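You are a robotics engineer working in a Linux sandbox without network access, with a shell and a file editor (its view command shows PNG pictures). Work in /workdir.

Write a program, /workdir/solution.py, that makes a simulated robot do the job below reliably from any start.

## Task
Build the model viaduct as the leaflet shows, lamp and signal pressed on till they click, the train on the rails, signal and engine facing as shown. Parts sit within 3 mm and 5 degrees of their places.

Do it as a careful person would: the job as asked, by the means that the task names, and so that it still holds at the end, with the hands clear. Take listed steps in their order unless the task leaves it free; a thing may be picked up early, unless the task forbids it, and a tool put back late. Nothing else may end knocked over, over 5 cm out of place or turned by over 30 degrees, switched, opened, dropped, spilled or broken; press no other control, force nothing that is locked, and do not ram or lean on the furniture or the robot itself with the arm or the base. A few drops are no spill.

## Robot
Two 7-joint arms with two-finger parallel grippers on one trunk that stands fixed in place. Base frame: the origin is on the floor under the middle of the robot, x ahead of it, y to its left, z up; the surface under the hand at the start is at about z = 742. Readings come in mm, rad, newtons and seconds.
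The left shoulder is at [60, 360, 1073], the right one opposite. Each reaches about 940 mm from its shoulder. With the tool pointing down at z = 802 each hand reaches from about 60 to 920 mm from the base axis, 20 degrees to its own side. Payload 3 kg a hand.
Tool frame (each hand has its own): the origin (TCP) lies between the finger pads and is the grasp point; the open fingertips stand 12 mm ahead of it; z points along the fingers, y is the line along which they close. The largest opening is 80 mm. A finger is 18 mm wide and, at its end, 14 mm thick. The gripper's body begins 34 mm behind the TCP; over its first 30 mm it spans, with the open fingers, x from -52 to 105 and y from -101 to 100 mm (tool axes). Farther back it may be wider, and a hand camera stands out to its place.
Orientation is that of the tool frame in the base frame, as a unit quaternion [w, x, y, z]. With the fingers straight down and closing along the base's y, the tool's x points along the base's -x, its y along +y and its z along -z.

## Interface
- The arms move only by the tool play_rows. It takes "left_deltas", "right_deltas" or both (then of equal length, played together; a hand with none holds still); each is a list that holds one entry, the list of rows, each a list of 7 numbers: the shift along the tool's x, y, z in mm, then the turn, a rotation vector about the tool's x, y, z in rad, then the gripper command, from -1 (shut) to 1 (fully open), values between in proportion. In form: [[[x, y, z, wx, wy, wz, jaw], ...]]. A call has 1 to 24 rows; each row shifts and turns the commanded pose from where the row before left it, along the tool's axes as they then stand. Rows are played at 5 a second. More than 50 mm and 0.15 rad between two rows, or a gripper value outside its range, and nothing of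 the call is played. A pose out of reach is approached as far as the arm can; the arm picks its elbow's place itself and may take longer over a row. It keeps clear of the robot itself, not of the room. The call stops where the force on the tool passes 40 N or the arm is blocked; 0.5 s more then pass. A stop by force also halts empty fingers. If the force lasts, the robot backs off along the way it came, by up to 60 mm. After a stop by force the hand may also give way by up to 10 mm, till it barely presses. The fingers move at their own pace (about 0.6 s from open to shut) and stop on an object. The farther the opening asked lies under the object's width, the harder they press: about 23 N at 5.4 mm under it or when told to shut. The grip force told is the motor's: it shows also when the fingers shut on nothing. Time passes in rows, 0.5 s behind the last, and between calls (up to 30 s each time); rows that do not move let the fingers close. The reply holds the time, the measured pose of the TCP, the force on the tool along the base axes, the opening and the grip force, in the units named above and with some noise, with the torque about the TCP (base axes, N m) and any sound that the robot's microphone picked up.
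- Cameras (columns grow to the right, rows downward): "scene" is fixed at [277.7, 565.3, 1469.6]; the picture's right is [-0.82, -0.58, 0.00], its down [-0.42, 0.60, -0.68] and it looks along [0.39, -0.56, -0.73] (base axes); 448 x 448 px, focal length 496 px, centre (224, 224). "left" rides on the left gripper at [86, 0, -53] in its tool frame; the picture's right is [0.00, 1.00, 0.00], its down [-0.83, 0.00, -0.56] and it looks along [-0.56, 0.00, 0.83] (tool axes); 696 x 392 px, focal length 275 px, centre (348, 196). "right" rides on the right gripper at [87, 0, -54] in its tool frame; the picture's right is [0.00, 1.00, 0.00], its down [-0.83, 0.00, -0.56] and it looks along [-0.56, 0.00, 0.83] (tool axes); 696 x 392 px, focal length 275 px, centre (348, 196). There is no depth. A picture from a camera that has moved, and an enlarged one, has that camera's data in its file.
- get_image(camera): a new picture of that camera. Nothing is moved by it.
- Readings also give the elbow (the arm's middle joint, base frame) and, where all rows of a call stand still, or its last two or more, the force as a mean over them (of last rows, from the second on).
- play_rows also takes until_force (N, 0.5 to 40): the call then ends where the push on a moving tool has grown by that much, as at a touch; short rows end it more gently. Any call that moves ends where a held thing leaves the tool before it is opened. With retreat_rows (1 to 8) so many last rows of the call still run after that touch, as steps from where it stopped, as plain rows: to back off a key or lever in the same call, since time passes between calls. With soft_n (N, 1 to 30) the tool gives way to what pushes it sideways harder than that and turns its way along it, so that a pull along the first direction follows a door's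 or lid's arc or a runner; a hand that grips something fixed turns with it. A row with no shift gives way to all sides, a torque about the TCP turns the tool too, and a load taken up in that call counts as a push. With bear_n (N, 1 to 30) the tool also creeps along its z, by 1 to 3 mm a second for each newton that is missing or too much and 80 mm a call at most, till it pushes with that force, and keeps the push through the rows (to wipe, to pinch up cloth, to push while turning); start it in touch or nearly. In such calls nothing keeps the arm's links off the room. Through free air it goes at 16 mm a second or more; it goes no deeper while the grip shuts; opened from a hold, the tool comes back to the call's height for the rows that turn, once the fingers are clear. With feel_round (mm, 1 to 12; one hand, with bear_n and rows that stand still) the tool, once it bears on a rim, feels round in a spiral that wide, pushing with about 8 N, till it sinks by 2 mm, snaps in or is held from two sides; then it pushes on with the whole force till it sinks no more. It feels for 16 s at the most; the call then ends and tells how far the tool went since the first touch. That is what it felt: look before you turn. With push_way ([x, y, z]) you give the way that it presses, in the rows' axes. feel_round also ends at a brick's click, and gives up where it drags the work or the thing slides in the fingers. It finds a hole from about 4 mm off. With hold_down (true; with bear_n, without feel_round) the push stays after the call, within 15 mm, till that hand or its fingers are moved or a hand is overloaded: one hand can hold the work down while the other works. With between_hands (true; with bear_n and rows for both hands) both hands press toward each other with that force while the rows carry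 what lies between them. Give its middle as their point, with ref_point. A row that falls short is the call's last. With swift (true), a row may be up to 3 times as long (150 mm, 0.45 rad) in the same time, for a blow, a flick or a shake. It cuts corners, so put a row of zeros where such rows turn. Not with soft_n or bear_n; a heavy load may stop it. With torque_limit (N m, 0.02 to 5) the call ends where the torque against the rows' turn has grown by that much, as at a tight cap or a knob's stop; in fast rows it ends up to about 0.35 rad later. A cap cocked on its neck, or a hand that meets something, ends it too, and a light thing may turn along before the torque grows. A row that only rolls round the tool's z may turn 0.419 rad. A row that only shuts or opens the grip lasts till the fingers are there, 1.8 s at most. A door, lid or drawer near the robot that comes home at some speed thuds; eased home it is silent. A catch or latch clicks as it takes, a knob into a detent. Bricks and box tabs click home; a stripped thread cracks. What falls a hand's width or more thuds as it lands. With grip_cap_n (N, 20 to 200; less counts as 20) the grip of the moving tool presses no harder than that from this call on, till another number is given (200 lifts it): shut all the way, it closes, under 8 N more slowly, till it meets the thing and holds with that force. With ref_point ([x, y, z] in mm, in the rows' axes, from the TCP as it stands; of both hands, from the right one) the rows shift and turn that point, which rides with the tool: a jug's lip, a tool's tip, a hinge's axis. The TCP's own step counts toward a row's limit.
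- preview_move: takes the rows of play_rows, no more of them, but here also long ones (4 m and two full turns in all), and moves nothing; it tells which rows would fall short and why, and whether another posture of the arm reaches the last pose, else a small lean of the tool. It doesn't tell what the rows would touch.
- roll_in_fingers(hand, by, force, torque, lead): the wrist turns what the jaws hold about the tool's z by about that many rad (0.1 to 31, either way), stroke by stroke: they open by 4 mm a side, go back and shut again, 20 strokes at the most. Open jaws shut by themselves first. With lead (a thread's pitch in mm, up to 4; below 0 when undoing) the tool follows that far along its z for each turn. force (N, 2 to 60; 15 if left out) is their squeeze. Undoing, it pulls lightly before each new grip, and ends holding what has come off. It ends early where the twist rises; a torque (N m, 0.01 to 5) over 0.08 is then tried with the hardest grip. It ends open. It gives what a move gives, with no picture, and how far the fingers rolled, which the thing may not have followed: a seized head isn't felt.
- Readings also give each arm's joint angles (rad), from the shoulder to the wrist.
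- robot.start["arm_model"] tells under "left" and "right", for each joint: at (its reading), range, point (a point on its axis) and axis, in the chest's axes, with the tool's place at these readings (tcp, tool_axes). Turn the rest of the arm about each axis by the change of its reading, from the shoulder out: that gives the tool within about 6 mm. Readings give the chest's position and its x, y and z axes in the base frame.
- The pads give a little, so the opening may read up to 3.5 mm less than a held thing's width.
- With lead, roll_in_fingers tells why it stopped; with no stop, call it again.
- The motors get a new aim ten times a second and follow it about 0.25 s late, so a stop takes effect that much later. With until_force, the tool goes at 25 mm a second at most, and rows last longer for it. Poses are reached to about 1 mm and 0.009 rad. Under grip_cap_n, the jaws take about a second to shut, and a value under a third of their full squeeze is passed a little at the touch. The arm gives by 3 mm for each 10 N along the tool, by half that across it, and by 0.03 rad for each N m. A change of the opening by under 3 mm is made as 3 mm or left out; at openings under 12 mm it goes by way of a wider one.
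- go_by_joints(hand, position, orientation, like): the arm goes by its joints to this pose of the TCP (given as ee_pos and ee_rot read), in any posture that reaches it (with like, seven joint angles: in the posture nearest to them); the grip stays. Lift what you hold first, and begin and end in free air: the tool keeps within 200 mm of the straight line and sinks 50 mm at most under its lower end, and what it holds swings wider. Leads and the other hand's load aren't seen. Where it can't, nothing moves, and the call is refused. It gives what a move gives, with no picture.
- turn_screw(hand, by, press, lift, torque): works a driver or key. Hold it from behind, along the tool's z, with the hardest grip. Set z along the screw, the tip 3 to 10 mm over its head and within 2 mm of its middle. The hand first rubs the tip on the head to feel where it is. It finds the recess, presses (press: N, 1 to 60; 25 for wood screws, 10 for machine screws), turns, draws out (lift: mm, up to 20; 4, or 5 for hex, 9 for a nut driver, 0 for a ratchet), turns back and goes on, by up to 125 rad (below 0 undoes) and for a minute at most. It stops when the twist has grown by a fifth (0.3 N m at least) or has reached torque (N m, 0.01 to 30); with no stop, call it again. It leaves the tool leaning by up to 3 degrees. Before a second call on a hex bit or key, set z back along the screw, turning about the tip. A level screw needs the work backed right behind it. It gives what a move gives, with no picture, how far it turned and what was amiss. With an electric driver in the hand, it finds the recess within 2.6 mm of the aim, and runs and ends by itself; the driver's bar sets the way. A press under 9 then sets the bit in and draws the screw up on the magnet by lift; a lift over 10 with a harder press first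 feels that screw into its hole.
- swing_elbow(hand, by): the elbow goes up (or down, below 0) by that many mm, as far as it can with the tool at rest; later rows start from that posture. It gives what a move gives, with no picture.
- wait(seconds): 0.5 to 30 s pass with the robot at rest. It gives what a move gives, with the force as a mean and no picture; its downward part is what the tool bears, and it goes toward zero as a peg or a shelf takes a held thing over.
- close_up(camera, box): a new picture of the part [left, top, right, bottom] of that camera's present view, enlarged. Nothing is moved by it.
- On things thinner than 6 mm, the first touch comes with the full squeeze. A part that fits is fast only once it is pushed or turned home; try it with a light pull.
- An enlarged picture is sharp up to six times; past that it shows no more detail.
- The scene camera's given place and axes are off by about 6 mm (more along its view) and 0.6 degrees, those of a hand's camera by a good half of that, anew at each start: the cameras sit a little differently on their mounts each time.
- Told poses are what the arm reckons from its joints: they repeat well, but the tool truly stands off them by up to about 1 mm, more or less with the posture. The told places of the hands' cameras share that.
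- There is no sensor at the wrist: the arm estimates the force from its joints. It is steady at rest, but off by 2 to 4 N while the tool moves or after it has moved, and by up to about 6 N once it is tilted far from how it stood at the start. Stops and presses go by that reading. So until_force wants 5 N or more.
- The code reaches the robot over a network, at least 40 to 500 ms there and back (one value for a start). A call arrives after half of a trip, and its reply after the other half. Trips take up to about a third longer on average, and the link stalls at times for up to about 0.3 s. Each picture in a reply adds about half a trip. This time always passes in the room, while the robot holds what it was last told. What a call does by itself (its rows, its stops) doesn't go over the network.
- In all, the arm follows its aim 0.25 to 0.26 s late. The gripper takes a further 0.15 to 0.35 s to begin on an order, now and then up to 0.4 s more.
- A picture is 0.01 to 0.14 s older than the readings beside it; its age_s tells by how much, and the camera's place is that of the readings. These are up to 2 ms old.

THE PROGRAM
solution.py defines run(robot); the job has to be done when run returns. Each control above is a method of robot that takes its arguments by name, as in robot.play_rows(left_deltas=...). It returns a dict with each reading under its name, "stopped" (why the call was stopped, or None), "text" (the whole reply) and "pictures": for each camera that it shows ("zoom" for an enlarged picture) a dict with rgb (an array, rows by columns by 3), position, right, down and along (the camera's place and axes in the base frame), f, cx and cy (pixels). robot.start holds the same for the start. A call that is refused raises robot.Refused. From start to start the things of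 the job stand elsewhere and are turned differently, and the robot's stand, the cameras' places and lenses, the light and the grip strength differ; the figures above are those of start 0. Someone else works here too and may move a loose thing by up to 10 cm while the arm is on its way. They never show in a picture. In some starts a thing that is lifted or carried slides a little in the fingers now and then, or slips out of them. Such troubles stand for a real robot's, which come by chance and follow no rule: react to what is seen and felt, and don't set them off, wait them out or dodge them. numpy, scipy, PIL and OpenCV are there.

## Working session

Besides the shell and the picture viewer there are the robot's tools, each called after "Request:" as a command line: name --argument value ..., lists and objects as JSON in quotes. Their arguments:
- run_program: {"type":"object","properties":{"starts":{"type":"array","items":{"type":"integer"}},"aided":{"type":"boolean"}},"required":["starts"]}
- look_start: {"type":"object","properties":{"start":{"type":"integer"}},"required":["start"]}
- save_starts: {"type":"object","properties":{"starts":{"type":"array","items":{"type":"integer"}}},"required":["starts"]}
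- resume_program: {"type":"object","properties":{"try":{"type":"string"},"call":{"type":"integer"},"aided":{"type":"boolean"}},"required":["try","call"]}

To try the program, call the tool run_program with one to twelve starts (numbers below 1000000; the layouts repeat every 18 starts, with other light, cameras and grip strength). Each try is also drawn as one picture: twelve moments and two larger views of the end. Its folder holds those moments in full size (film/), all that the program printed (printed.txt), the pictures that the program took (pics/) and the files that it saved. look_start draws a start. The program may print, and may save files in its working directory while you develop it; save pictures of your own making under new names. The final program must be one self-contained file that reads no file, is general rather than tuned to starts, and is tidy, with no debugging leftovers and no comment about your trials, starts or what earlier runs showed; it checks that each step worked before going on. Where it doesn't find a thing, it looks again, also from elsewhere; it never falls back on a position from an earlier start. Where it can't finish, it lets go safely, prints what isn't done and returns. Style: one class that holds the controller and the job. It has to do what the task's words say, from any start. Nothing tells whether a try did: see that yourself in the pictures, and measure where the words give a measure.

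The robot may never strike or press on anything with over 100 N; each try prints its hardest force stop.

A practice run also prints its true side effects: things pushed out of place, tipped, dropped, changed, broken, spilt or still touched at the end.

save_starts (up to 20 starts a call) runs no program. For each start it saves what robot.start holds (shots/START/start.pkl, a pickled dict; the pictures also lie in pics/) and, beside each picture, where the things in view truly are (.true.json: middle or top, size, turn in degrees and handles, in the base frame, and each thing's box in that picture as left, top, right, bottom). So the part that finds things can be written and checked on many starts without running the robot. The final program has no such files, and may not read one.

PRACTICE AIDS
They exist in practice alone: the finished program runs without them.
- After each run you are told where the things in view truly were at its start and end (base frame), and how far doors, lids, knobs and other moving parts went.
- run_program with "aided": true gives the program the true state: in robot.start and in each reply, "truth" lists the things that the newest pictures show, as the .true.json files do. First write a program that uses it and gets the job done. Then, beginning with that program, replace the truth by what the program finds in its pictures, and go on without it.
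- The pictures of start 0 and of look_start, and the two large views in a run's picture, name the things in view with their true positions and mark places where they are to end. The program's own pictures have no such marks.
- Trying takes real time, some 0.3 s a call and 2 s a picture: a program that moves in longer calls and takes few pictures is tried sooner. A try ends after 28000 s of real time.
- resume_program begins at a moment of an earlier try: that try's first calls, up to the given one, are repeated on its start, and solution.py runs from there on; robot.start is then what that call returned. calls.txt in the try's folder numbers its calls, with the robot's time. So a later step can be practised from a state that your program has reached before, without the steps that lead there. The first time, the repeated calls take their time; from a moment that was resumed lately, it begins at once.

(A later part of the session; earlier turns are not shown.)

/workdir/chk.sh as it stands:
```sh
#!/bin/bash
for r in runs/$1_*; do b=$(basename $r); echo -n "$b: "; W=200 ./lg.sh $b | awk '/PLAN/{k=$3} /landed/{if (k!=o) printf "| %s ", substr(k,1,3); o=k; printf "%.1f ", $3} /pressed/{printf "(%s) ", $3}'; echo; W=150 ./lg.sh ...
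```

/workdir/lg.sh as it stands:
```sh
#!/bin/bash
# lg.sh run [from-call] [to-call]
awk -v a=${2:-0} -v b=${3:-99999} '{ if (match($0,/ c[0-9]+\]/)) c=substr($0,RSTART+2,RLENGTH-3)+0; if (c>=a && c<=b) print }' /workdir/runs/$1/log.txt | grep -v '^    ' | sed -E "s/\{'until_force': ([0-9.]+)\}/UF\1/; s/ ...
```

Request:
run_program --starts '[87,88,89,90,91,92,93]'

```text
start 87: the program ran to its end; ended at 1232 s after 550 calls; force stops 0; side effects: none; picture: runs/040_start87/film.png
truly, at the start (base frame, mm): scenic river base middle [693.0, -65.0, 750.0], turned -90.0 degrees; tall brick abutment middle [766.0, 249.0, 789.0], turned -46.0 degrees; brick pier middle [603.0, 250.0, 771.0], turned -146.0 degrees; long brick parapet middle [619.0, -302.0, 751.0], turned -88.0 degrees; tall brick abutment middle [504.0, 273.0, 788.0], turned 13.0 degrees; brick pier middle [636.0, 150.0, 771.0], turned 160.0 degrees; long brick parapet middle [650.0, -330.0, 751.0], turned -90.0 degrees; brick arch middle [708.0, 120.0, 762.0], turned 176.0 degrees; brick arch middle [566.0, 137.0, 762.0], turned -98.0 degrees; brick arch middle [685.0, 233.0, 762.0], turned -99.0 degrees; viaduct deck middle [540.0, -42.0, 753.0], turned -109.0 degrees; railway track middle [550.0, -331.0, 748.0], turned -105.0 degrees; model steam engine middle [808.0, -355.0, 762.0], turned 58.0 degrees; model coal wagon middle [732.0, -293.0, 756.0], turned -26.0 degrees; model lineside hut middle [795.0, -3.0, 757.0], turned 177.0 degrees; model lamp post middle [702.0, -354.0, 748.0], turned 83.0 degrees
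truly, at the end (base frame, mm): scenic river base middle [696.0, -51.0, 750.0], turned -86.0 degrees; tall brick abutment middle [689.0, 56.0, 799.0], turned 94.0 degrees; brick pier middle [698.0, -85.0, 781.0], turned 94.0 degrees; long brick parapet middle [718.0, -48.0, 860.0], turned 94.0 degrees; tall brick abutment middle [703.0, -156.0, 799.0], turned -86.0 degrees; brick pier middle [694.0, -15.0, 781.0], turned -86.0 degrees; long brick parapet middle [674.0, -51.0, 860.0], turned 94.0 degrees; brick arch middle [696.0, -50.0, 826.0], turned 94.0 degrees; brick arch middle [692.0, 20.0, 826.0], turned -86.0 degrees; brick arch middle [701.0, -120.0, 826.0], turned 94.0 degrees; viaduct deck middle [696.0, -50.0, 852.0], turned -86.0 degrees; railway track middle [696.0, -49.0, 858.0], turned -86.0 degrees; model steam engine middle [699.0, -85.0, 881.0], turned -86.0 degrees; model coal wagon middle [694.0, -15.0, 875.0], turned 95.0 degrees; model lineside hut middle [647.0, 17.0, 767.0], turned -86.0 degrees; model lamp post middle [710.0, 55.0, 881.0], turned 95.0 degrees

start 88: the program ran to its end; ended at 1353 s after 575 calls; force stops 0; side effects: none; picture: runs/040_start88/film.png
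truly, at the start (base frame, mm): scenic river base middle [628.0, -70.0, 750.0], turned -92.0 degrees; tall brick abutment middle [746.0, 246.0, 789.0], turned 117.0 degrees; brick pier middle [681.0, 148.0, 771.0], turned 162.0 degrees; long brick parapet middle [558.0, -337.0, 751.0], turned -83.0 degrees; tall brick abutment middle [611.0, 112.0, 789.0], turned 19.0 degrees; brick pier middle [604.0, 277.0, 771.0], turned -77.0 degrees; long brick parapet middle [689.0, -268.0, 751.0], turned -179.0 degrees; brick arch middle [497.0, 291.0, 762.0], turned 21.0 degrees; brick arch middle [479.0, 139.0, 761.0], turned 6.0 degrees; brick arch middle [603.0, 196.0, 762.0], turned -117.0 degrees; viaduct deck middle [513.0, -65.0, 753.0], turned -90.0 degrees; railway track middle [503.0, -325.0, 748.0], turned -91.0 degrees; model steam engine middle [742.0, -114.0, 762.0], turned -58.0 degrees; model coal wagon middle [703.0, -401.0, 756.0], turned 107.0 degrees; model lineside hut middle [745.0, 182.0, 757.0], turned -104.0 degrees; model lamp post middle [747.0, -41.0, 748.0], turned 75.0 degrees
truly, at the end (base frame, mm): scenic river base middle [628.0, -70.0, 750.0], turned -92.0 degrees; tall brick abutment middle [631.0, 36.0, 799.0], turned 88.0 degrees; brick pier middle [627.0, -105.0, 781.0], turned 88.0 degrees; long brick parapet middle [649.0, -70.0, 860.0], turned -92.0 degrees; tall brick abutment middle [625.0, -176.0, 799.0], turned -92.0 degrees; brick pier middle [629.0, -35.0, 781.0], turned -92.0 degrees; long brick parapet middle [606.0, -69.0, 860.0], turned 88.0 degrees; brick arch middle [630.0, 0.0, 826.0], turned -92.0 degrees; brick arch middle [628.0, -70.0, 826.0], turned -92.0 degrees; brick arch middle [626.0, -140.0, 826.0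], turned 88.0 degrees; viaduct deck middle [627.0, -69.0, 852.0], turned -92.0 degrees; railway track middle [627.0, -69.0, 858.0], turned -92.0 degrees; model steam engine middle [626.0, -105.0, 881.0], turned -92.0 degrees; model coal wagon middle [628.0, -34.0, 875.0], turned -91.0 degrees; model lineside hut middle [586.0, 1.0, 767.0], turned 88.0 degrees; model lamp post middle [652.0, 33.0, 881.0], turned -180.0 degrees

start 89: the program ran to its end; ended at 1591 s after 791 calls; force stops 0; side effects: none; picture: runs/040_start89/film.png
truly, at the start (base frame, mm): scenic river base middle [661.0, -133.0, 750.0], turned -94.0 degrees; tall brick abutment middle [741.0, 163.0, 789.0], turned 97.0 degrees; brick pier middle [809.0, 182.0, 771.0], turned -178.0 degrees; long brick parapet middle [557.0, -388.0, 751.0], turned -93.0 degrees; tall brick abutment middle [648.0, 216.0, 789.0], turned -91.0 degrees; brick pier middle [507.0, 169.0, 771.0], turned 24.0 degrees; long brick parapet middle [775.0, -286.0, 751.0], turned 91.0 degrees; brick arch middle [487.0, 70.0, 762.0], turned 158.0 degrees; brick arch middle [657.0, 70.0, 762.0], turned 54.0 degrees; brick arch middle [580.0, 162.0, 762.0], turned -82.0 degrees; viaduct deck middle [472.0, -133.0, 752.0], turned 111.0 degrees; railway track middle [507.0, -376.0, 748.0], turned -91.0 degrees; model steam engine middle [677.0, -334.0, 762.0], turned -14.0 degrees; model coal wagon middle [607.0, -440.0, 756.0], turned -10.0 degrees; model lineside hut middle [581.0, 87.0, 757.0], turned -102.0 degrees; model lamp post middle [759.0, -447.0, 748.0], turned -7.0 degrees
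truly, at the end (base frame, mm): scenic river base middle [661.0, -133.0, 750.0], turned -94.0 degrees; tall brick abutment middle [669.0, -27.0, 799.0], turned 86.0 degrees; brick pier middle [658.0, -167.0, 781.0], turned 86.0 degrees; long brick parapet middle [682.0, -135.0, 860.0], turned -95.0 degrees; tall brick abutment middle [653.0, -238.0, 799.0], turned -94.0 degrees; brick pier middle [664.0, -97.0, 781.0], turned -95.0 degrees; long brick parapet middle [639.0, -131.0, 860.0], turned -95.0 degrees; brick arch middle [661.0, -132.0, 826.0], turned -95.0 degrees; brick arch middle [666.0, -63.0, 826.0], turned 86.0 degrees; brick arch middle [655.0, -202.0, 826.0], turned -94.0 degrees; viaduct deck middle [661.0, -133.0, 852.0], turned -95.0 degrees; railway track middle [661.0, -133.0, 858.0], turned 85.0 degrees; model steam engine middle [658.0, -167.0, 881.0], turned -94.0 degrees; model coal wagon middle [664.0, -97.0, 875.0], turned 86.0 degrees; model lineside hut middle [623.0, -60.0, 767.0], turned 86.0 degrees; model lamp post middle [690.0, -32.0, 881.0], turned 85.0 degrees

start 90: the program ran to its end; ended at 1187 s after 529 calls; force stops 0; side effects: none; picture: runs/040_start90/film.png
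truly, at the start (base frame, mm): scenic river base middle [643.0, -15.0, 750.0], turned -90.0 degrees; tall brick abutment middle [797.0, 299.0, 789.0], turned 100.0 degrees; brick pier middle [609.0, 278.0, 771.0], turned -57.0 degrees; long brick parapet middle [586.0, -254.0, 751.0], turned -73.0 degrees; tall brick abutment middle [744.0, 169.0, 789.0], turned 107.0 degrees; brick pier middle [754.0, 53.0, 771.0], turned -85.0 degrees; long brick parapet middle [750.0, -282.0, 751.0], turned -3.0 degrees; brick arch middle [463.0, 289.0, 762.0], turned 89.0 degrees; brick arch middle [461.0, 199.0, 761.0], turned 165.0 degrees; brick arch middle [663.0, 199.0, 762.0], turned 60.0 degrees; viaduct deck middle [528.0, -16.0, 753.0], turned -95.0 degrees; railway track middle [486.0, -277.0, 748.0], turned -108.0 degrees; model steam engine middle [751.0, -130.0, 762.0], turned -152.0 degrees; model coal wagon middle [741.0, -65.0, 756.0], turned -110.0 degrees; model lineside hut middle [585.0, 183.0, 757.0], turned 4.0 degrees; model lamp post middle [708.0, -238.0, 748.0], turned 172.0 degrees
truly, at the end (base frame, mm): scenic river base middle [643.0, -15.0, 750.0], turned -90.0 degrees; tall brick abutment middle [643.0, 91.0, 799.0], turned 90.0 degrees; brick pier middle [643.0, 20.0, 781.0], turned -90.0 degrees; long brick parapet middle [621.0, -14.0, 860.0], turned 90.0 degrees; tall brick abutment middle [643.0, -121.0, 799.0], turned -90.0 degrees; brick pier middle [643.0, -50.0, 781.0], turned -90.0 degrees; long brick parapet middle [665.0, -15.0, 860.0], turned -90.0 degrees; brick arch middle [643.0, -15.0, 826.0], turned 90.0 degrees; brick arch middle [643.0, 55.0, 826.0], turned -90.0 degrees; brick arch middle [643.0, -85.0, 826.0], turned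 90.0 degrees; viaduct deck middle [643.0, -14.0, 852.0], turned -90.0 degrees; railway track middle [643.0, -15.0, 858.0], turned -90.0 degrees; model steam engine middle [643.0, -49.0, 881.0], turned -90.0 degrees; model coal wagon middle [643.0, 23.0, 875.0], turned 89.0 degrees; model lineside hut middle [599.0, 55.0, 767.0], turned 90.0 degrees; model lamp post middle [664.0, 89.0, 881.0], turned 90.0 degrees

start 91: the program ran to its end; ended at 1238 s after 523 calls; force stops 0; side effects: none; picture: runs/040_start91/film.png
truly, at the start (base frame, mm): scenic river base middle [620.0, -82.0, 750.0], turned -86.0 degrees; tall brick abutment middle [733.0, 180.0, 789.0], turned -156.0 degrees; brick pier middle [729.0, 275.0, 771.0], turned 61.0 degrees; long brick parapet middle [565.0, -341.0, 751.0], turned -89.0 degrees; tall brick abutment middle [659.0, 207.0, 789.0], turned -148.0 degrees; brick pier middle [624.0, 104.0, 771.0], turned 24.0 degrees; long brick parapet middle [629.0, -335.0, 751.0], turned -85.0 degrees; brick arch middle [473.0, 259.0, 761.0], turned -29.0 degrees; brick arch middle [488.0, 166.0, 762.0], turned 42.0 degrees; brick arch middle [587.0, 210.0, 762.0], turned -86.0 degrees; viaduct deck middle [463.0, -63.0, 752.0], turned -68.0 degrees; railway track middle [514.0, -323.0, 748.0], turned -85.0 degrees; model steam engine middle [710.0, -389.0, 762.0], turned -139.0 degrees; model coal wagon middle [688.0, -317.0, 756.0], turned -170.0 degrees; model lineside hut middle [734.0, 35.0, 757.0], turned -25.0 degrees; model lamp post middle [781.0, -419.0, 748.0], turned -71.0 degrees
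truly, at the end (base frame, mm): scenic river base middle [620.0, -82.0, 750.0], turned -86.0 degrees; tall brick abutment middle [614.0, 24.0, 799.0], turned 94.0 degrees; brick pier middle [618.0, -47.0, 781.0], turned -87.0 degrees; long brick parapet middle [642.0, -80.0, 860.0], turned 94.0 degrees; tall brick abutment middle [627.0, -188.0, 799.0], turned -86.0 degrees; brick pier middle [623.0, -117.0, 781.0], turned 93.0 degrees; long brick parapet middle [599.0, -83.0, 860.0], turned -86.0 degrees; brick arch middle [621.0, -82.0, 826.0], turned -87.0 degrees; brick arch middle [625.0, -152.0, 826.0], turned 94.0 degrees; brick arch middle [616.0, -12.0, 826.0], turned -86.0 degrees; viaduct deck middle [620.0, -82.0, 852.0], turned -86.0 degrees; railway track middle [620.0, -82.0, 858.0], turned -86.0 degrees; model steam engine middle [622.0, -117.0, 881.0], turned -86.0 degrees; model coal wagon middle [617.0, -47.0, 875.0], turned -86.0 degrees; model lineside hut middle [572.0, -15.0, 767.0], turned 94.0 degrees; model lamp post middle [635.0, 23.0, 881.0], turned 94.0 degrees

start 92: the program ran to its end; ended at 1067 s after 517 calls; force stops 0; side effects: none; picture: runs/040_start92/film.png
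truly, at the start (base frame, mm): scenic river base middle [743.0, -65.0, 750.0], turned -90.0 degrees; tall brick abutment middle [773.0, 170.0, 789.0], turned 5.0 degrees; brick pier middle [840.0, 78.0, 771.0], turned -19.0 degrees; long brick parapet middle [651.0, -338.0, 751.0], turned -89.0 degrees; tall brick abutment middle [867.0, 197.0, 789.0], turned 7.0 degrees; brick pier middle [907.0, 275.0, 771.0], turned 17.0 degrees; long brick parapet middle [686.0, -303.0, 751.0], turned -95.0 degrees; brick arch middle [683.0, 235.0, 762.0], turned -77.0 degrees; brick arch middle [562.0, 117.0, 761.0], turned -124.0 degrees; brick arch middle [786.0, 260.0, 762.0], turned 49.0 degrees; viaduct deck middle [559.0, -52.0, 752.0], turned -135.0 degrees; railway track middle [603.0, -325.0, 748.0], turned -91.0 degrees; model steam engine middle [851.0, -194.0, 762.0], turned 66.0 degrees; model coal wagon middle [783.0, -250.0, 756.0], turned 129.0 degrees; model lineside hut middle [677.0, 143.0, 757.0], turned -13.0 degrees; model lamp post middle [834.0, -293.0, 748.0], turned 86.0 degrees
truly, at the end (base frame, mm): scenic river base middle [743.0, -65.0, 750.0], turned -90.0 degrees; tall brick abutment middle [743.0, 41.0, 799.0], turned 90.0 degrees; brick pier middle [743.0, -30.0, 781.0], turned -90.0 degrees; long brick parapet middle [721.0, -65.0, 860.0], turned -90.0 degrees; tall brick abutment middle [743.0, -171.0, 799.0], turned -90.0 degrees; brick pier middle [743.0, -100.0, 781.0], turned -90.0 degrees; long brick parapet middle [764.0, -65.0, 860.0], turned -90.0 degrees; brick arch middle [743.0, -136.0, 826.0], turned -90.0 degrees; brick arch middle [743.0, 5.0, 826.0], turned -90.0 degrees; brick arch middle [743.0, -65.0, 826.0],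 turned -90.0 degrees; viaduct deck middle [742.0, -65.0, 852.0], turned -90.0 degrees; railway track middle [742.0, -65.0, 858.0], turned 90.0 degrees; model steam engine middle [742.0, -100.0, 881.0], turned -90.0 degrees; model coal wagon middle [742.0, -30.0, 875.0], turned 90.0 degrees; model lineside hut middle [699.0, 5.0, 767.0], turned 91.0 degrees; model lamp post middle [763.0, 38.0, 881.0], turned 90.0 degrees

start 93: the program ran to its end; ended at 1208 s after 560 calls; force stops 0; side effects: none; picture: runs/040_start93/film.png
truly, at the start (base frame, mm): scenic river base middle [671.0, -27.0, 750.0], turned -73.0 degrees; tall brick abutment middle [697.0, 276.0, 789.0], turned 68.0 degrees; brick pier middle [607.0, 200.0, 771.0], turned -82.0 degrees; long brick parapet middle [633.0, -287.0, 751.0], turned -90.0 degrees; tall brick abutment middle [609.0, 273.0, 789.0], turned -108.0 degrees; brick pier middle [681.0, 210.0, 771.0], turned 140.0 degrees; long brick parapet middle [587.0, -336.0, 751.0], turned -93.0 degrees; brick arch middle [473.0, 300.0, 762.0], turned -67.0 degrees; brick arch middle [508.0, 200.0, 762.0], turned -92.0 degrees; brick arch middle [605.0, 336.0, 762.0], turned 176.0 degrees; viaduct deck middle [525.0, -91.0, 753.0], turned -89.0 degrees; railway track middle [472.0, -326.0, 748.0], turned 129.0 degrees; model steam engine middle [702.0, -245.0, 762.0], turned 148.0 degrees; model coal wagon middle [760.0, -372.0, 756.0], turned 115.0 degrees; model lineside hut middle [513.0, 95.0, 757.0], turned -22.0 degrees; model lamp post middle [710.0, -303.0, 748.0], turned 53.0 degrees
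truly, at the end (base frame, mm): scenic river base middle [672.0, -28.0, 750.0], turned -73.0 degrees; tall brick abutment middle [640.0, 73.0, 799.0], turned 107.0 degrees; brick pier middle [682.0, -61.0, 781.0], turned -73.0 degrees; long brick parapet middle [649.0, -34.0, 860.0], turned 107.0 degrees; tall brick abutment middle [703.0, -129.0, 799.0], turned -73.0 degrees; brick pier middle [661.0, 6.0, 781.0], turned 107.0 degrees; long brick parapet middle [691.0, -21.0, 860.0], turned 107.0 degrees; brick arch middle [650.0, 39.0, 826.0], turned -73.0 degrees; brick arch middle [672.0, -28.0, 826.0], turned -73.0 degrees; brick arch middle [692.0, -95.0, 826.0], turned 107.0 degrees; viaduct deck middle [670.0, -28.0, 852.0], turned -73.0 degrees; railway track middle [671.0, -28.0, 858.0], turned 107.0 degrees; model steam engine middle [681.0, -62.0, 881.0], turned -72.0 degrees; model coal wagon middle [660.0, 6.0, 875.0], turned -72.0 degrees; model lineside hut middle [609.0, 26.0, 767.0], turned -73.0 degrees; model lamp post middle [660.0, 77.0, 881.0], turned 108.0 degrees
```

```bash
cd /workdir; ./chk.sh 040; cat runs/040_*/printed.txt; W=130 ./lg.sh 040_start87 | grep -E "site|model|calib" | awk '{print $1,$2,$3,$5,$6,$7}' | awk '{split(substr($5,2),a,","); if (NR==1 || (a[1]-x)^2+(a[2]-y)^2>9) print; x=a[1]; y=a[2]}'
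```

```text
040_start87: | abu -0.5 1.5 | pie -0.6 -0.2 | hut 0.4 | arc -0.0 -0.1 0.3 | dec -0.9 | tra -1.0 1.7 -0.9 | par 0.6 3.1 0.2 -1.5 1.1 -2.1 | lam 0.6 (True) | sig 1.2 (True) | wag -0.1 | eng -0.7 
[c56] MISHAP the fingers met something on their way to the signal
[c225] MISHAP the arch is not where it was
040_start88: | abu 0.4 5.8 6.1 0.4 | pie 0.7 0.5 | hut -0.5 | arc 0.6 0.5 -0.5 | dec 0.3 | tra -0.4 2.1 -0.6 | par 1.0 3.5 0.6 2.2 5.0 2.3 7.1 1.9 1.7 1.9 4.1 0.4 3.0 0.2 | lam 1.0 (True) | sig 0.7 (True) | wag 1.1 | eng -0.3 
[c574] closely wagon [628.7 -36.1 875.8] 4 [0.0, 0.43, 0.38] <628.4,-34.6,862.7 yaw-91.8 tilt0.4>
040_start89: | abu -0.4 0.3 | pie 0.5 0.5 | hut 0.0 | arc 0.7 0.1 -0.2 | dec -1.0 | tra -1.0 1.7 -0.9 | par -0.7 1.9 -1.1 -4.2 -4.3 -4.0 -4.0 -4.2 -4.0 -4.0 -4.1 0.2 0.1 0.2 0.0 -0.2 -0.0 0.1 -0.2 -4.1 -3.9 -4.2 -4.5 -4.3 -4.2 -4.2 -4.3 -6.0 -5.4 -6.0 -5.9 -5.5 -5.9 -5.9 -5.4 -5.2 -5.3 -5.1 -5.2 -5.4 -5.3 -5.4 -5.3 -5.2 -5.1 -5.0 -5.0 -5.3 -5.2 -5.3 -5.1 -6.0 -5.8 -5.6 -5.9 -5.2 -5.2 -5.4 -5.6 -4.6 -4.6 -4.7 -4.4 -4.8 -4.7 -5.0 -4.7 -5.4 -5.3 -4.8 -5.2 -5.2 -5.2 -5.4 -5.2 -0.8 2.1 -1.0 | lam 0.4 (True) | sig -0.5 (True) | wag 0.4 | eng -0.5 
[c590] MISHAP the parapet does not go in
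040_start90: | abu 1.1 0.5 | pie 0.4 0.4 | hut 6.0 6.0 5.8 7.0 6.9 1.3 | arc -0.4 0.1 -0.1 | dec -0.1 | tra -0.1 2.6 0.0 | par -1.0 1.6 -1.2 -0.2 2.2 -0.5 | lam -0.1 (True) | sig 1.7 (True) | wag 0.1 | eng -0.4 
040_start91: | abu 5.5 5.4 -0.2 1.0 | pie 0.3 -0.3 | hut -0.1 | arc -0.4 -0.2 -0.9 | dec 0.3 | tra -0.2 2.4 -0.4 | par 0.3 3.4 0.7 -0.6 2.2 -0.6 | lam 0.1 (True) | sig 1.4 (True) | wag -0.4 | eng -0.3 
[c475] closely engine [ 710.3 -389.3 762.3] 4 [0.0, 0.64] <710.1,-389.3,743.0 yaw-139.4 tilt0.7>
040_start92: | abu 1.0 0.8 | pie 0.2 0.2 | hut 0.5 | arc 0.4 0.5 0.6 | dec -0.2 | tra -0.1 0.0 0.3 0.9 -0.1 0.9 1.8 0.6 3.3 3.3 0.0 | par -0.4 2.4 -0.0 -1.0 1.7 -1.0 | lam 1.4 (True) | sig 1.7 (True) | wag 0.7 | eng 1.7 
040_start93: | abu 1.4 0.3 | pie 0.6 -0.6 | hut 1.5 | arc -0.6 0.1 0.5 | dec 0.0 | tra -0.2 1.2 -0.0 2.5 -0.3 | par -0.4 1.7 -0.4 4.6 4.7 -0.4 2.4 -0.4 | lam 0.4 (True) | sig 1.2 (True) | wag -0.1 | eng -0.1 
[c176] MISHAP the arch slipped out of the fingers
[c194] closely arch [584.4 220.9 762.4] 4 [0.0, 0.8] <584.6,220.8,742.7 yaw176.2 tilt0.1>
[c482] MISHAP the wagon slipped out of the fingers
[c510] closely wagon [ 635.2 -257. 755.6] 4 [0.0, 0.8] <634.8,-257.4,743.0 yaw2.6 tilt0.7>
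[c24] calibrate left 6 [ 0.7
[c63] site v23 0.90 <694.9,-65.5,742.2 yaw-90.0
[c92] site v29 0.51 <696.6,-58.5,741.8 yaw-86.2
[c94] site v30 0.61 <696.1,-54.4,742.2 yaw-86.2
[c96] site v31 0.97 <696.0,-51.2,742.4 yaw-86.2
```

```bash
cd /workdir; export OMP_NUM_THREADS=1 OPENBLAS_NUM_THREADS=1; W=165 ./lg.sh 040_start87 49 97 | grep -v "found"; W=150 ./lg.sh 040_start89 280 600 | grep -E "PLAN|loose|load|miss|site"
```

```text
[c49] calibrate right 4 6 [1.8 0.3 0.6] 0.76 <694.9,-65.3,742.0 yaw-90.0 tilt0.0>
[c49] world [ 521. -445. 851. 315.] []
[c49] state 264
[c49] PLAN signal right cost 32.85 w 15 lean 5 5 from <700.9,-230.7,750.3 yaw112.3 tilt95.2> to <429.0,-247.0,748.2 yaw112.3 tilt95.2>
[c50] play r 1 t=130 [ 768.3 -99.2 1072.9] err [-0.1 0.8 0.3] 0.24 F [-0.4, -1.1, -0.2] gap 23.90 el 1325 
[c51] play r 24 t=135 [ 707.5 -227.4 857.6] err [ 0.4 0.8 -0.9] 0.11 F [0.5, 0.3, 0.4] gap 23.90 el 1275 
[c52] play r 3 t=136 [ 707.8 -227.8 808.1] err [0.7 0.4 0.3] 0.18 F [-0.6, 1.7, 0.5] gap 23.90 el 1251 
[c53] loose v21 signal 0.94 <700.2,-230.6,751.2 yaw111.9 tilt95.8> d [-0.7 -0. 0.6] [-0. 0.6 -0.4]
[c54] play r 4 UF10 t=138 [ 706.5 -227.8 793.2] err [-0. 0.4 -0.4] 0.19 F [0.3, 2.2, 2.1] gap 23.90 el 1243 
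[c55] play r 9 UF7 t=140 [ 706.6 -227.6 771. ] err [0.1 0.5 0. ] 0.24 F [0.1, 1.4, 1.5] gap 23.90 el 1230 STOP7
[c56] play r 5 UF7 t=142 [ 706.7 -227.5 771. ] err [0.2 0.6 0. ] 0.24 F [-0.9, 1.8, 0.8] gap 23.90 el 1230 STOP3
[c56] MISHAP the fingers met something on their way to the signal
[c57] play r 7 t=144 [ 706.4 -228. 816. ] err [-0.1 0.2 0. ] 0.13 F [0.3, 2.4, -1.5] gap 23.90 el 1255 
[c57] state 264
[c58] play r 7 t=146 [ 663.6 -223.7 1006.2] err [-1.3 -0.2 0.5] 0.55 F [-0.9, -0.1, -0.2] gap 23.90 el 1334 
[c60] play r 14 t=150 [ 727.5 -239.5 1012.1] err [ 0.6 -0.3 -0.4] 0.11 F [-1.7, 1.7, 0.0] gap 23.90 el 1308 
[c62] play r 14 t=154 [ 733. -224. 1012.1] err [-0.3 -0. -0.8] 0.52 F [-1.5, 1.5, 1.8] gap 23.90 el 1348 
[c63] site v23 asm 0.90 <694.9,-65.5,742.2 yaw-90.0 tilt0.2> d [-0. -0. 0.] [-0. -0. -0.]
[c63] review engine 0.63 <810.3,-354.5,742.5 yaw58.3 tilt0.7>
[c63] review wagon 0.84 <733.2,-292.9,743.5 yaw153.5 tilt1.1>
[c63] review lamp 0.84 <701.2,-378.2,750.4 yaw-97.0 tilt94.4>
[c63] review parapet 0.92 <652.1,-330.4,742.3 yaw90.0 tilt0.7>
[c63] review parapet 0.90 <621.0,-302.2,742.1 yaw91.6 tilt0.2>
[c63] review track 0.54 <551.8,-330.6,741.6 yaw75.4 tilt0.3>
[c63] review hut 0.75 <797.0,-3.7,742.8 yaw-3.4 tilt0.8>
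[c63] state 264
[c63] PLAN signal right cost 46.98 w 4.60 lean 16 16 from <700.8,-230.2,751.0 yaw111.8 tilt95.6> to <386.6,-190.0,748.2 yaw51.8 tilt95.6>
[c64] play r 1 t=185 [ 732.9 -224.3 1012.1] err [-0.3 -0.3 -0.5] 0.39 F [-1.1, 1.2, 1.2] gap 60.00 el 1348 
[c65] play r 15 t=189 [ 728.9 -216.1 807.7] err [ 0.9 0.8 -0. ] 0.42 F [-1.1, 0.7, 0.2] gap 60.00 el 1230 
[c66] loose v25 signal 0.96 <700.4,-230.2,751.3 yaw111.8 tilt95.8> d [-0.4 0. 0.3] [-0. 0.2 0. ]
[c67] play r 4 UF10 t=191 [ 727.2 -216.2 792.8] err [-0.6 0.7 -0.2] 0.30 F [-1.0, 2.3, 2.6] gap 60.00 el 1222 
[c68] play r 10 UF7 t=194 [ 727.8 -216.1 758.6] err [0.2 0.7 0.6] 0.30 F [-0.3, 2.6, 0.6] gap 60.00 el 1201 
[c69] play r 1 t=196 [ 727.7 -215.8 758. ] err [0.1 1. 0. ] 0.24 F [-0.4, 2.2, 0.2] gap 2.90 el 1201 
[c70] play r 5 t=197 [ 727.6 -216. 783.3] err [-0.1 0.4 0.3] 0.24 F [-1.5, 1.2, 0.7] gap 2.90 el 1216 
[c71] play r 24 t=203 [ 412.5 -211. 779.3] err [ 0.3 -0.9 -0.7] 0.47 F [-0.6, 0.2, -1.3] gap 2.90 el 1352 
[c72] load v26 signal 0.96 <384.6,-188.5,772.4 yaw51.9 tilt96.0> d [-2.3 1.5 -0.5] [-0.1 0.3 0.1]
[c73] play r 4 UF10 t=205 [ 414.8 -212. 764.6] err [ 0.3 -0.3 0.1] 0.55 F [-2.0, -0.5, -0.1] gap 2.90 el 1343 
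[c74] play r 13 UF5 t=208 [ 414.9 -211.7 756. ] err [ 0.4 -0. 0. ] 0.55 F [-1.2, -0.4, 1.3] gap 2.90 el 1338 STOP9
[c75] play r 1 t=209 [ 414.9 -211.8 756.1] err [ 0.4 -0.1 0.1] 0.29 F [-1.3, -0.2, 1.4] gap 60.20 el 1338 
[c76] play r 7 t=211 [ 414.6 -212.7 800.7] err [ 0.1 -0.8 -0.3] 0.29 F [0.0, 2.2, 0.2] gap 60.20 el 1364 
[c76] state 264
[c76] PLAN abutment left cost 0.10 w 13 lean 0 0 from <767.1,247.5,742.3 yaw-46.0 tilt0.1> to slot
[c77] play l 1 t=215 [ 380.4 480. 1060.3] err [-0.2 0.1 0.1] 0.11 F [-0.8, 2.2, 0.9] gap 22.00 el 1374 
[c78] play r 14 t=219 [ 379.6 -481.9 1058.8] err [-0.4 -1.9 -1.2] 0.53 F [-0.5, 1.0, 0.5] gap 60.20 el 1356 
[c79] play r 1 t=220 [ 379.9 -481.6 1058.8] err [ 0.1 -0.6 -0.7] 0.49 F [-0.7, 0.9, 0.7] gap 60.20 el 1357 
[c80] straighten right None
[c81] play l 20 t=226 [770.8 243.8 871.4] err [-0. 0.1 0.1] 0.06 F [-2.1, 3.1, 1.1] gap 22.00 el 1243 
[c82] loose v27 abutment 0.85 <766.8,247.4,742.4 yaw-46.2 tilt0.3> d [-0.2 0.1 0.1] [-0.2 0.1 -0.2]
[c83] play l 4 UF10 t=228 [770.6 244. 856.9] err [-0.1 0.1 0.5] 0.26 F [0.2, 4.7, 2.7] gap 22.00 el 1237 
[c84] play l 10 UF7 t=231 [770.6 244. 821.4] err [-0.1 0.1 0. ] 0.26 F [-0.9, 3.2, 1.4] gap 22.00 el 1219 
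[c85] play l 1 t=232 [770.6 244. 821.3] err [-0.1 0.1 -0.1] 0.26 F [-0.8, 3.4, 0.9] gap 13.10 el 1219 
[c86] play l 5 t=234 [770.3 243.8 846.8] err [-0.4 -0.1 0.4] 0.32 F [-1.2, 0.1, -1.5] gap 13.10 el 1232 
[c87] play l 24 t=240 [770.2 47.3 867.7] err [-0.7 -0.1 1.4] 0.51 F [-1.8, 0.8, -1.4] gap 13.10 el 1178 
[c88] play l 7 t=242 [694.7 -7.9 859.9] err [-0. 0.1 -0.1] 0.27 F [0.3, 2.0, 0.1] gap 13.10 el 1227 
[c89] load v28 abutment 0.76 <696.5,-12.9,781.5 yaw90.3 tilt0.8> d [1.1 0.2 0.7] [ 0.2 -0.4 0.2]
[c89] site v28 asm 0.44 <695.7,-63.9,740.7 yaw-87.4 tilt0.4> d [ 0.1 -0. 0. ] [-0. -0.1 0.2]
[c90] play l 7 t=245 [689.6 48.5 852.5] err [ 0.5 -0.1 1. ] 0.37 F [-0.2, 1.2, 0.7] gap 13.10 el 1251 
[c91] play l 5 UF10 t=246 [689.4 48.5 839.2] err [ 0. -0.1 -0.3] 0.26 F [-3.7, 1.8, 1.6] gap 13.10 el 1245 
[c92] load v29 abutment 0.76 <691.2,42.9,760.6 yaw92.3 tilt0.5> d [ 0.2 -0.1 -0.3] [-0. 0.1 -0.2]
[c92] site v29 asm 0.51 <696.6,-58.5,741.8 yaw-86.2 tilt0.2> d [-0.1 0.6 0.2] [0. 0.1 0. ]
[c92] miss [2.2 5.9 2.4]
[c93] play l 2 UF10 t=248 [687.9 52.5 841.2] err [ 0.2 -1.1 -0.1] 0.21 F [0.0, 2.3, 0.6] gap 13.10 el 1249 
[c94] load v30 abutment 0.78 <689.7,47.0,762.3 yaw93.8 tilt0.4> d [-0.1 0. 0. ] [0. 0.1 0. ]
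[c94] site v30 asm 0.61 <696.1,-54.4,742.2 yaw-86.2 tilt0.1> d [-0.1 0.5 0.2] [-0. 0.2 0. ]
[c94] miss [0.7 5.3 1. ]
[c95] play l 2 UF10 t=250 [687.5 57.5 841.2] err [-0.2 -0.2 -0.4] 0.41 F [-1.0, -0.3, 0.2] gap 13.10 el 1251 
[c96] load v31 abutment 0.76 <689.5,51.7,762.7 yaw93.8 tilt0.4> d [-0. 0. 0.] [ 0. -0. -0.]
[c96] site v31 asm 0.97 <696.0,-51.2,742.4 yaw-86.2 tilt0.1> d [ 0. -0. 0.] [ 0. 0. -0.]
[c96] miss [0.7 3.9 0.9]
[c97] play l 2 UF10 t=252 [687.8 60.3 841.3] err [ 0.3 -0.6 -0.6] 0.42 F [-0.1, -0.2, 1.0] gap 13.10 el 1252 
[c292] PLAN parapet right cost 19.78 w 8.20 lean 40 40 from <776.3,-285.9,742.0 yaw90.9 tilt2.0> to slot
[c295] loose v78 parapet 1.03 <775.3,-286.5,741.5 yaw90.9 tilt2.0> d [-1. -0.6 -0.5] [ 0. -0. -0.]
[c302] load v79 parapet 1.03 <588.4,-76.2,880.0 yaw86.5 tilt1.5> d [0. 0. 0.] [-0.7 0.2 0.1]
[c302] site v79 asm 0.83 <661.0,-131.9,742.5 yaw-93.5 tilt0.1> d [-0.2 -0. 0.1] [0.3 0.2 0.2]
[c305] load v80 parapet 0.93 <638.5,-130.4,858.2 yaw86.7 tilt0.9> d [ 0.1 -1.1 -3.4] [-0.4 -0.1 0.1]
[c305] site v80 asm 0.86 <660.7,-131.8,742.4 yaw-93.4 tilt0.1> d [-0.4 -0. 0. ] [0.4 0.4 0.2]
[c305] miss [1.1 0.5 5.6]
[c307] load v81 parapet 0.52 <637.9,-130.1,861.3 yaw86.9 tilt0.2> d [-0.1 -0.2 -0.2] [ 0.2 -0.2 0.2]
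[c307] site v81 asm 0.82 <660.5,-132.0,742.8 yaw-93.4 tilt0.1> d [-0.4 -0. 0. ] [0.4 0.5 0.2]
[c307] miss [1.8 0.5 1.7]
[c405] load v82 parapet 0.91 <638.8,-131.3,858.0 yaw86.1 tilt0.9> d [-0.1 -1.9 -4.4] [-0.3 -0.1 -0.3]
[c405] site v82 asm 0.75 <661.1,-132.4,742.6 yaw-94.0 tilt1.0> d [-0.1 0.4 -0.1] [-0.2 0.2 -0. ]
[c405] miss [1. 2.3 4.8]
[c407] load v83 parapet 0.86 <639.1,-128.1,861.8 yaw86.0 tilt0.8> d [ 0.1 -0.2 -0.1] [ 0.2 -0.2 -0.1]
[c407] site v83 asm 0.75 <660.9,-132.4,742.5 yaw-94.0 tilt1.0> d [-0.1 0.3 0. ] [-0. 0.2 0. ]
[c407] miss [0.5 0.8 1. ]
[c499] load v84 parapet 0.53 <638.5,-128.2,861.6 yaw86.0 tilt1.3> d [-0.1 -0.1 -0.1] [ 0. -0. 0.]
[c499] site v84 asm 0.74 <661.5,-132.4,742.1 yaw-94.1 tilt1.1> d [ 0.1 0.3 -0.1] [-0. -0.1 0. ]
[c499] miss [1.4 0.6 0.8]
```

```bash
cd /workdir; export OMP_NUM_THREADS=1 OPENBLAS_NUM_THREADS=1; sed -n 100,200p src/35_find.py; grep -n -A30 "^def refined" src/35_find.py; grep -n -A14 "^def right_way_round" src/35_find.py;  grep -h "] model " runs/0[23]*/log.txt | wc -l
```

```text
def plan_layer(views, area, z):
    """The pictures laid on the level plane at height z over area (x0, y0, x1, y1), in cells, rows along x.

    Gives the mean colour, the mean direction of edges (as cosine and sine of twice their normal's angle)
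    and the number of pictures that show each cell.
    """
    rows, columns = int((area[2] - area[0]) / CELL), int((area[3] - area[1]) / CELL)
    colours, edges = np.zeros((rows, columns, 3), np.float32), np.zeros((rows, columns, 2), np.float32)
    count = np.zeros((rows, columns, 1), np.float32)
    fine = CELL / 2
    for view in views:
        origin = np.array([area[0] - fine / 2, area[1] - fine / 2, z]) - view.camera[:3, 3]
        lens = np.array([[view.f, 0, view.centre[0]], [0, view.f, view.centre[1]], [0, 0, 1]])
        warp = lens @ view.camera[:3, :3].T @ np.column_stack([fine * Y, fine * X, origin])
        flat, seen = (cv2.warpPerspective(image, warp, (2 * columns, 2 * rows),
                                          flags=cv2.INTER_LINEAR | cv2.WARP_INVERSE_MAP)
                      for image in (view.colours, view.mask))
        seen = cv2.erode((seen == 255).astype(np.uint8), np.ones((5, 5), np.uint8))
        left, top, width, height = cv2.boundingRect(seen[::2, ::2].copy())
        if width == 0:
            continue
        cells = np.s_[top:top + height, left:left + width]
        crop = np.s_[2 * top:2 * (top + height), 2 * left:2 * (left + width)]
        flat = cv2.GaussianBlur(unpacked(flat[crop]), (0, 0), 0.7)
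        dx, dy = (cv2.Sobel(flat, cv2.CV_32F, a, b, scale=0.25) for a, b in ((0, 1), (1, 0)))
        xx, xy, yy = (np.einsum('ijk,ijk->ij', a, b) for a, b in ((dx, dx), (dx, dy), (dy, dy)))
        direction = np.dstack([xx - yy, 2 * xy]) / (xx + yy + 0.14 ** 2)[..., None]
        weight = seen[crop][::2, ::2, None]
        colours[cells] += weight * flat[::2, ::2]
        edges[cells] += weight * cv2.GaussianBlur(direction, (0, 0), 1.1)[::2, ::2]
        count[cells] += weight
    return colours / np.maximum(count, 1), edges / np.maximum(count, 1), count[..., 0]


def look_from_above(kind, rest):
    """A few surface points with their paint, and edge points with their direction, that show from above."""
    back = inverse(rest)
    eye = apply(back, 5000 * Z)
    up = back[:3, 2]
    faces, edges = kind.faces, kind.edges
    spots = np.flatnonzero((faces.normals @ up > 0.5) & (faces.points @ up + rest[2, 3] < 100))
    for slant in (X, -X, Y, -Y):
        spots = spots[~hidden(kind.planes, faces.points[spots], apply(back, 5000 * Z + 1200 * slant))]
    tops = (edges.normals @ up > 0.2).sum(1)
    flat = np.abs(unit(edges.half) @ up) < 0.9
    showing = (tops == 1) | (tops == 2) & (edges.crisp == 1)
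    lines = np.flatnonzero(flat & showing & (edges.points @ up + rest[2, 3] < 100))
    lines = lines[~hidden(kind.planes, edges.points[lines], eye)]
    random = np.random.default_rng(0)
    spots = random.permutation(spots)[:40]
    length = np.linalg.norm(edges.half[lines], axis=1)
    lines = random.choice(lines, min(len(lines), 70), replace=False, p=length / length.sum())
    points, along = edges.points[lines], edges.half[lines]
    if kind.name == 'track' and rest[2, 2] > 0.9:
        points, along = np.vstack([points[:40], SLEEPERS]), np.vstack([along[:40], [Y] * len(SLEEPERS)])
    along = along @ rest[:3, :3].T
    return (apply(rest, faces.points[spots]), in_daylight(faces.paints[spots], faces.normals[spots] @ up),
            apply(rest, points), np.arctan2(along[:, 1], along[:, 0]) + np.pi / 2)


def likely_poses(layer, area, kind, rest, level, taken, count, depth):
    """The best matches (score, pose), seen from above, of a kind lying in one way on a top at height 'level'.

    Where its two ends differ, each third of the headings has its own best matches, so that both ways round are kept.
    """
    spots, paints, lines, normals = look_from_above(kind, rest)
    reach = np.linalg.norm(np.vstack([spots, lines])[:, :2], axis=1).max()
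    pad = int(reach / CELL) + 2
    maps = {}

    def padded(z, paint):
        key = (4 * round((level + z) / 4), paint)
        if key not in maps:
            colours, edges, seen = layer(key[0])
            image = edges if paint is None else np.where(seen > 0, likeness(colours, paint), 0.5)[..., None]
            maps[key] = np.pad(image.transpose(2, 0, 1), ((0, 0), (pad, pad), (pad, pad))).astype(np.float32)
        return maps[key]

    rows, columns = layer(4 * round(level / 4))[2].shape
    reversible = any(angle_between(pose(rotation=turn(Z, 180)) @ rest, rest @ twin) < 20 for twin in kind.symmetry)
    sectors, span = (1, 180) if reversible else (3, 360)
    best, best_yaw = np.zeros((2, sectors, rows, columns), np.float32)
    for yaw in np.arange(0, span - 0.1, 90 / int(np.clip(0.55 * reach, 9, 90))):
        rotation, sector = turn(Z, yaw)[:2, :2] / CELL, int(sectors * yaw / span)
        colour, edge = np.zeros((2, rows, columns), np.float32)
        for (i, j), z, paint in zip(np.rint(spots[:, :2] @ rotation.T).astype(int) + pad, spots[:, 2], paints):
            colour += padded(z, paint)[0, i:i + rows, j:j + columns]
        for (i, j), z, angle in zip(np.rint(lines[:, :2] @ rotation.T).astype(int) + pad,
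                                    lines[:, 2], 2 * (normals + np.radians(yaw))):
            cosine, sine = padded(z, None)[:, i:i + rows, j:j + columns]
            edge += cv2.addWeighted(cosine, np.cos(angle), sine, np.sin(angle), 0)
        score = edge * colour ** 2
        best_yaw[sector, score > best[sector]] = yaw
        np.maximum(best[sector], score, out=best[sector])
    peaks = np.argwhere((best == ndimage.maximum_filter(best, (1, 9, 9))) & (best > 0))
    peaks = peaks[np.argsort(-best[tuple(peaks.T)])][:10 * count * sectors]
    matches = ((best[s, i, j] / len(lines) / len(spots) ** 2,
                pose((area[0] + CELL * i, area[1] + CELL * j, level), turn(Z, best_yaw[s, i, j])) @ rest)
               for s, i, j in peaks)
    return list(islice((match for match in matches if not overlaps(kind, match[1], taken, depth)), count * sectors))

342:def refined(views, kind, guess, known, loose):
343-    """A list with the match (sureness, kind, pose) that a guess leads to; empty if a known thing is there."""
344-    near = best_views(views, apply(guess, kind.centre))
345-    frame, sureness = settle(near, kind, guess, known, loose=loose)
346-    if loose > 1:
347-        frame, sureness = settle(near, kind, frame, known, 3, loose)
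348-    if overlaps(kind, frame, known, 2.5 + loose / 4):
349-        return []
350-    frame = right_way_round(best_views(views, frame[:3, 3], 8), kind, frame)
351-    return [(sureness, kind, right_way_up(near, kind, frame, known))]
352-
353-
354-def search(views, layer, area, kind, rests, known, level=TABLE_Z, count=4, loose=1.0):
355-    """Fair matches of a kind within the area and clear of the known things, as (sureness, kind, pose)."""
356-    guesses, wanted = [], (18 if kind.radius < 40 else 8) * count // (1 + len(rests) // 2)
357-    for rest in rests:
358-        for score, frame in likely_poses(layer, area, kind, rest, level, known, max(3, wanted), 1.5 + loose):
359-            colour, showing = colour_match(best_views(views, apply(frame, kind.centre)), kind, frame, known)
360-            guesses.append((colour * min(1.0, 0.4 + showing) * score ** 0.5, frame))
361-    guesses.sort(key=lambda item: -item[0])
362-    return [match for _, guess in guesses[:2 * count + len(rests) - 1]
363-            for match in refined(views, kind, guess, known, loose)]
364-
365-
366-def area_about(spot, reach):
367-    return (*(spot[:2] - reach), *(spot[:2] + reach))
368-
369-
370-def search_closely(views, kind, spot, known, hint=None):
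371-    """The best match (sureness, pose) of a kind that lies or leans near a spot, on the table or on known things."""
372-    area = area_about(spot, kind.radius + 45)
286:def right_way_round(views, kind, frame):
287-    """Of a nearly symmetric part's two headings, the one in which its marks show."""
288-    if kind.name not in MARKS:
289-        return frame
290-    paint, marks = MARKS[kind.name]
291-
292-    def marked(heading):
293-        total = 0.0
294-        for view in views:
295-            pixels = project(view, apply(heading, marks))[0]
296-            total += likeness(unpacked(lookup(view.colours, pixels)), paint) @ in_picture(view, pixels)
297-        return total
298-    return max((frame, frame @ pose(rotation=turn(Z, 180))), key=marked)
299-
300-
0
```

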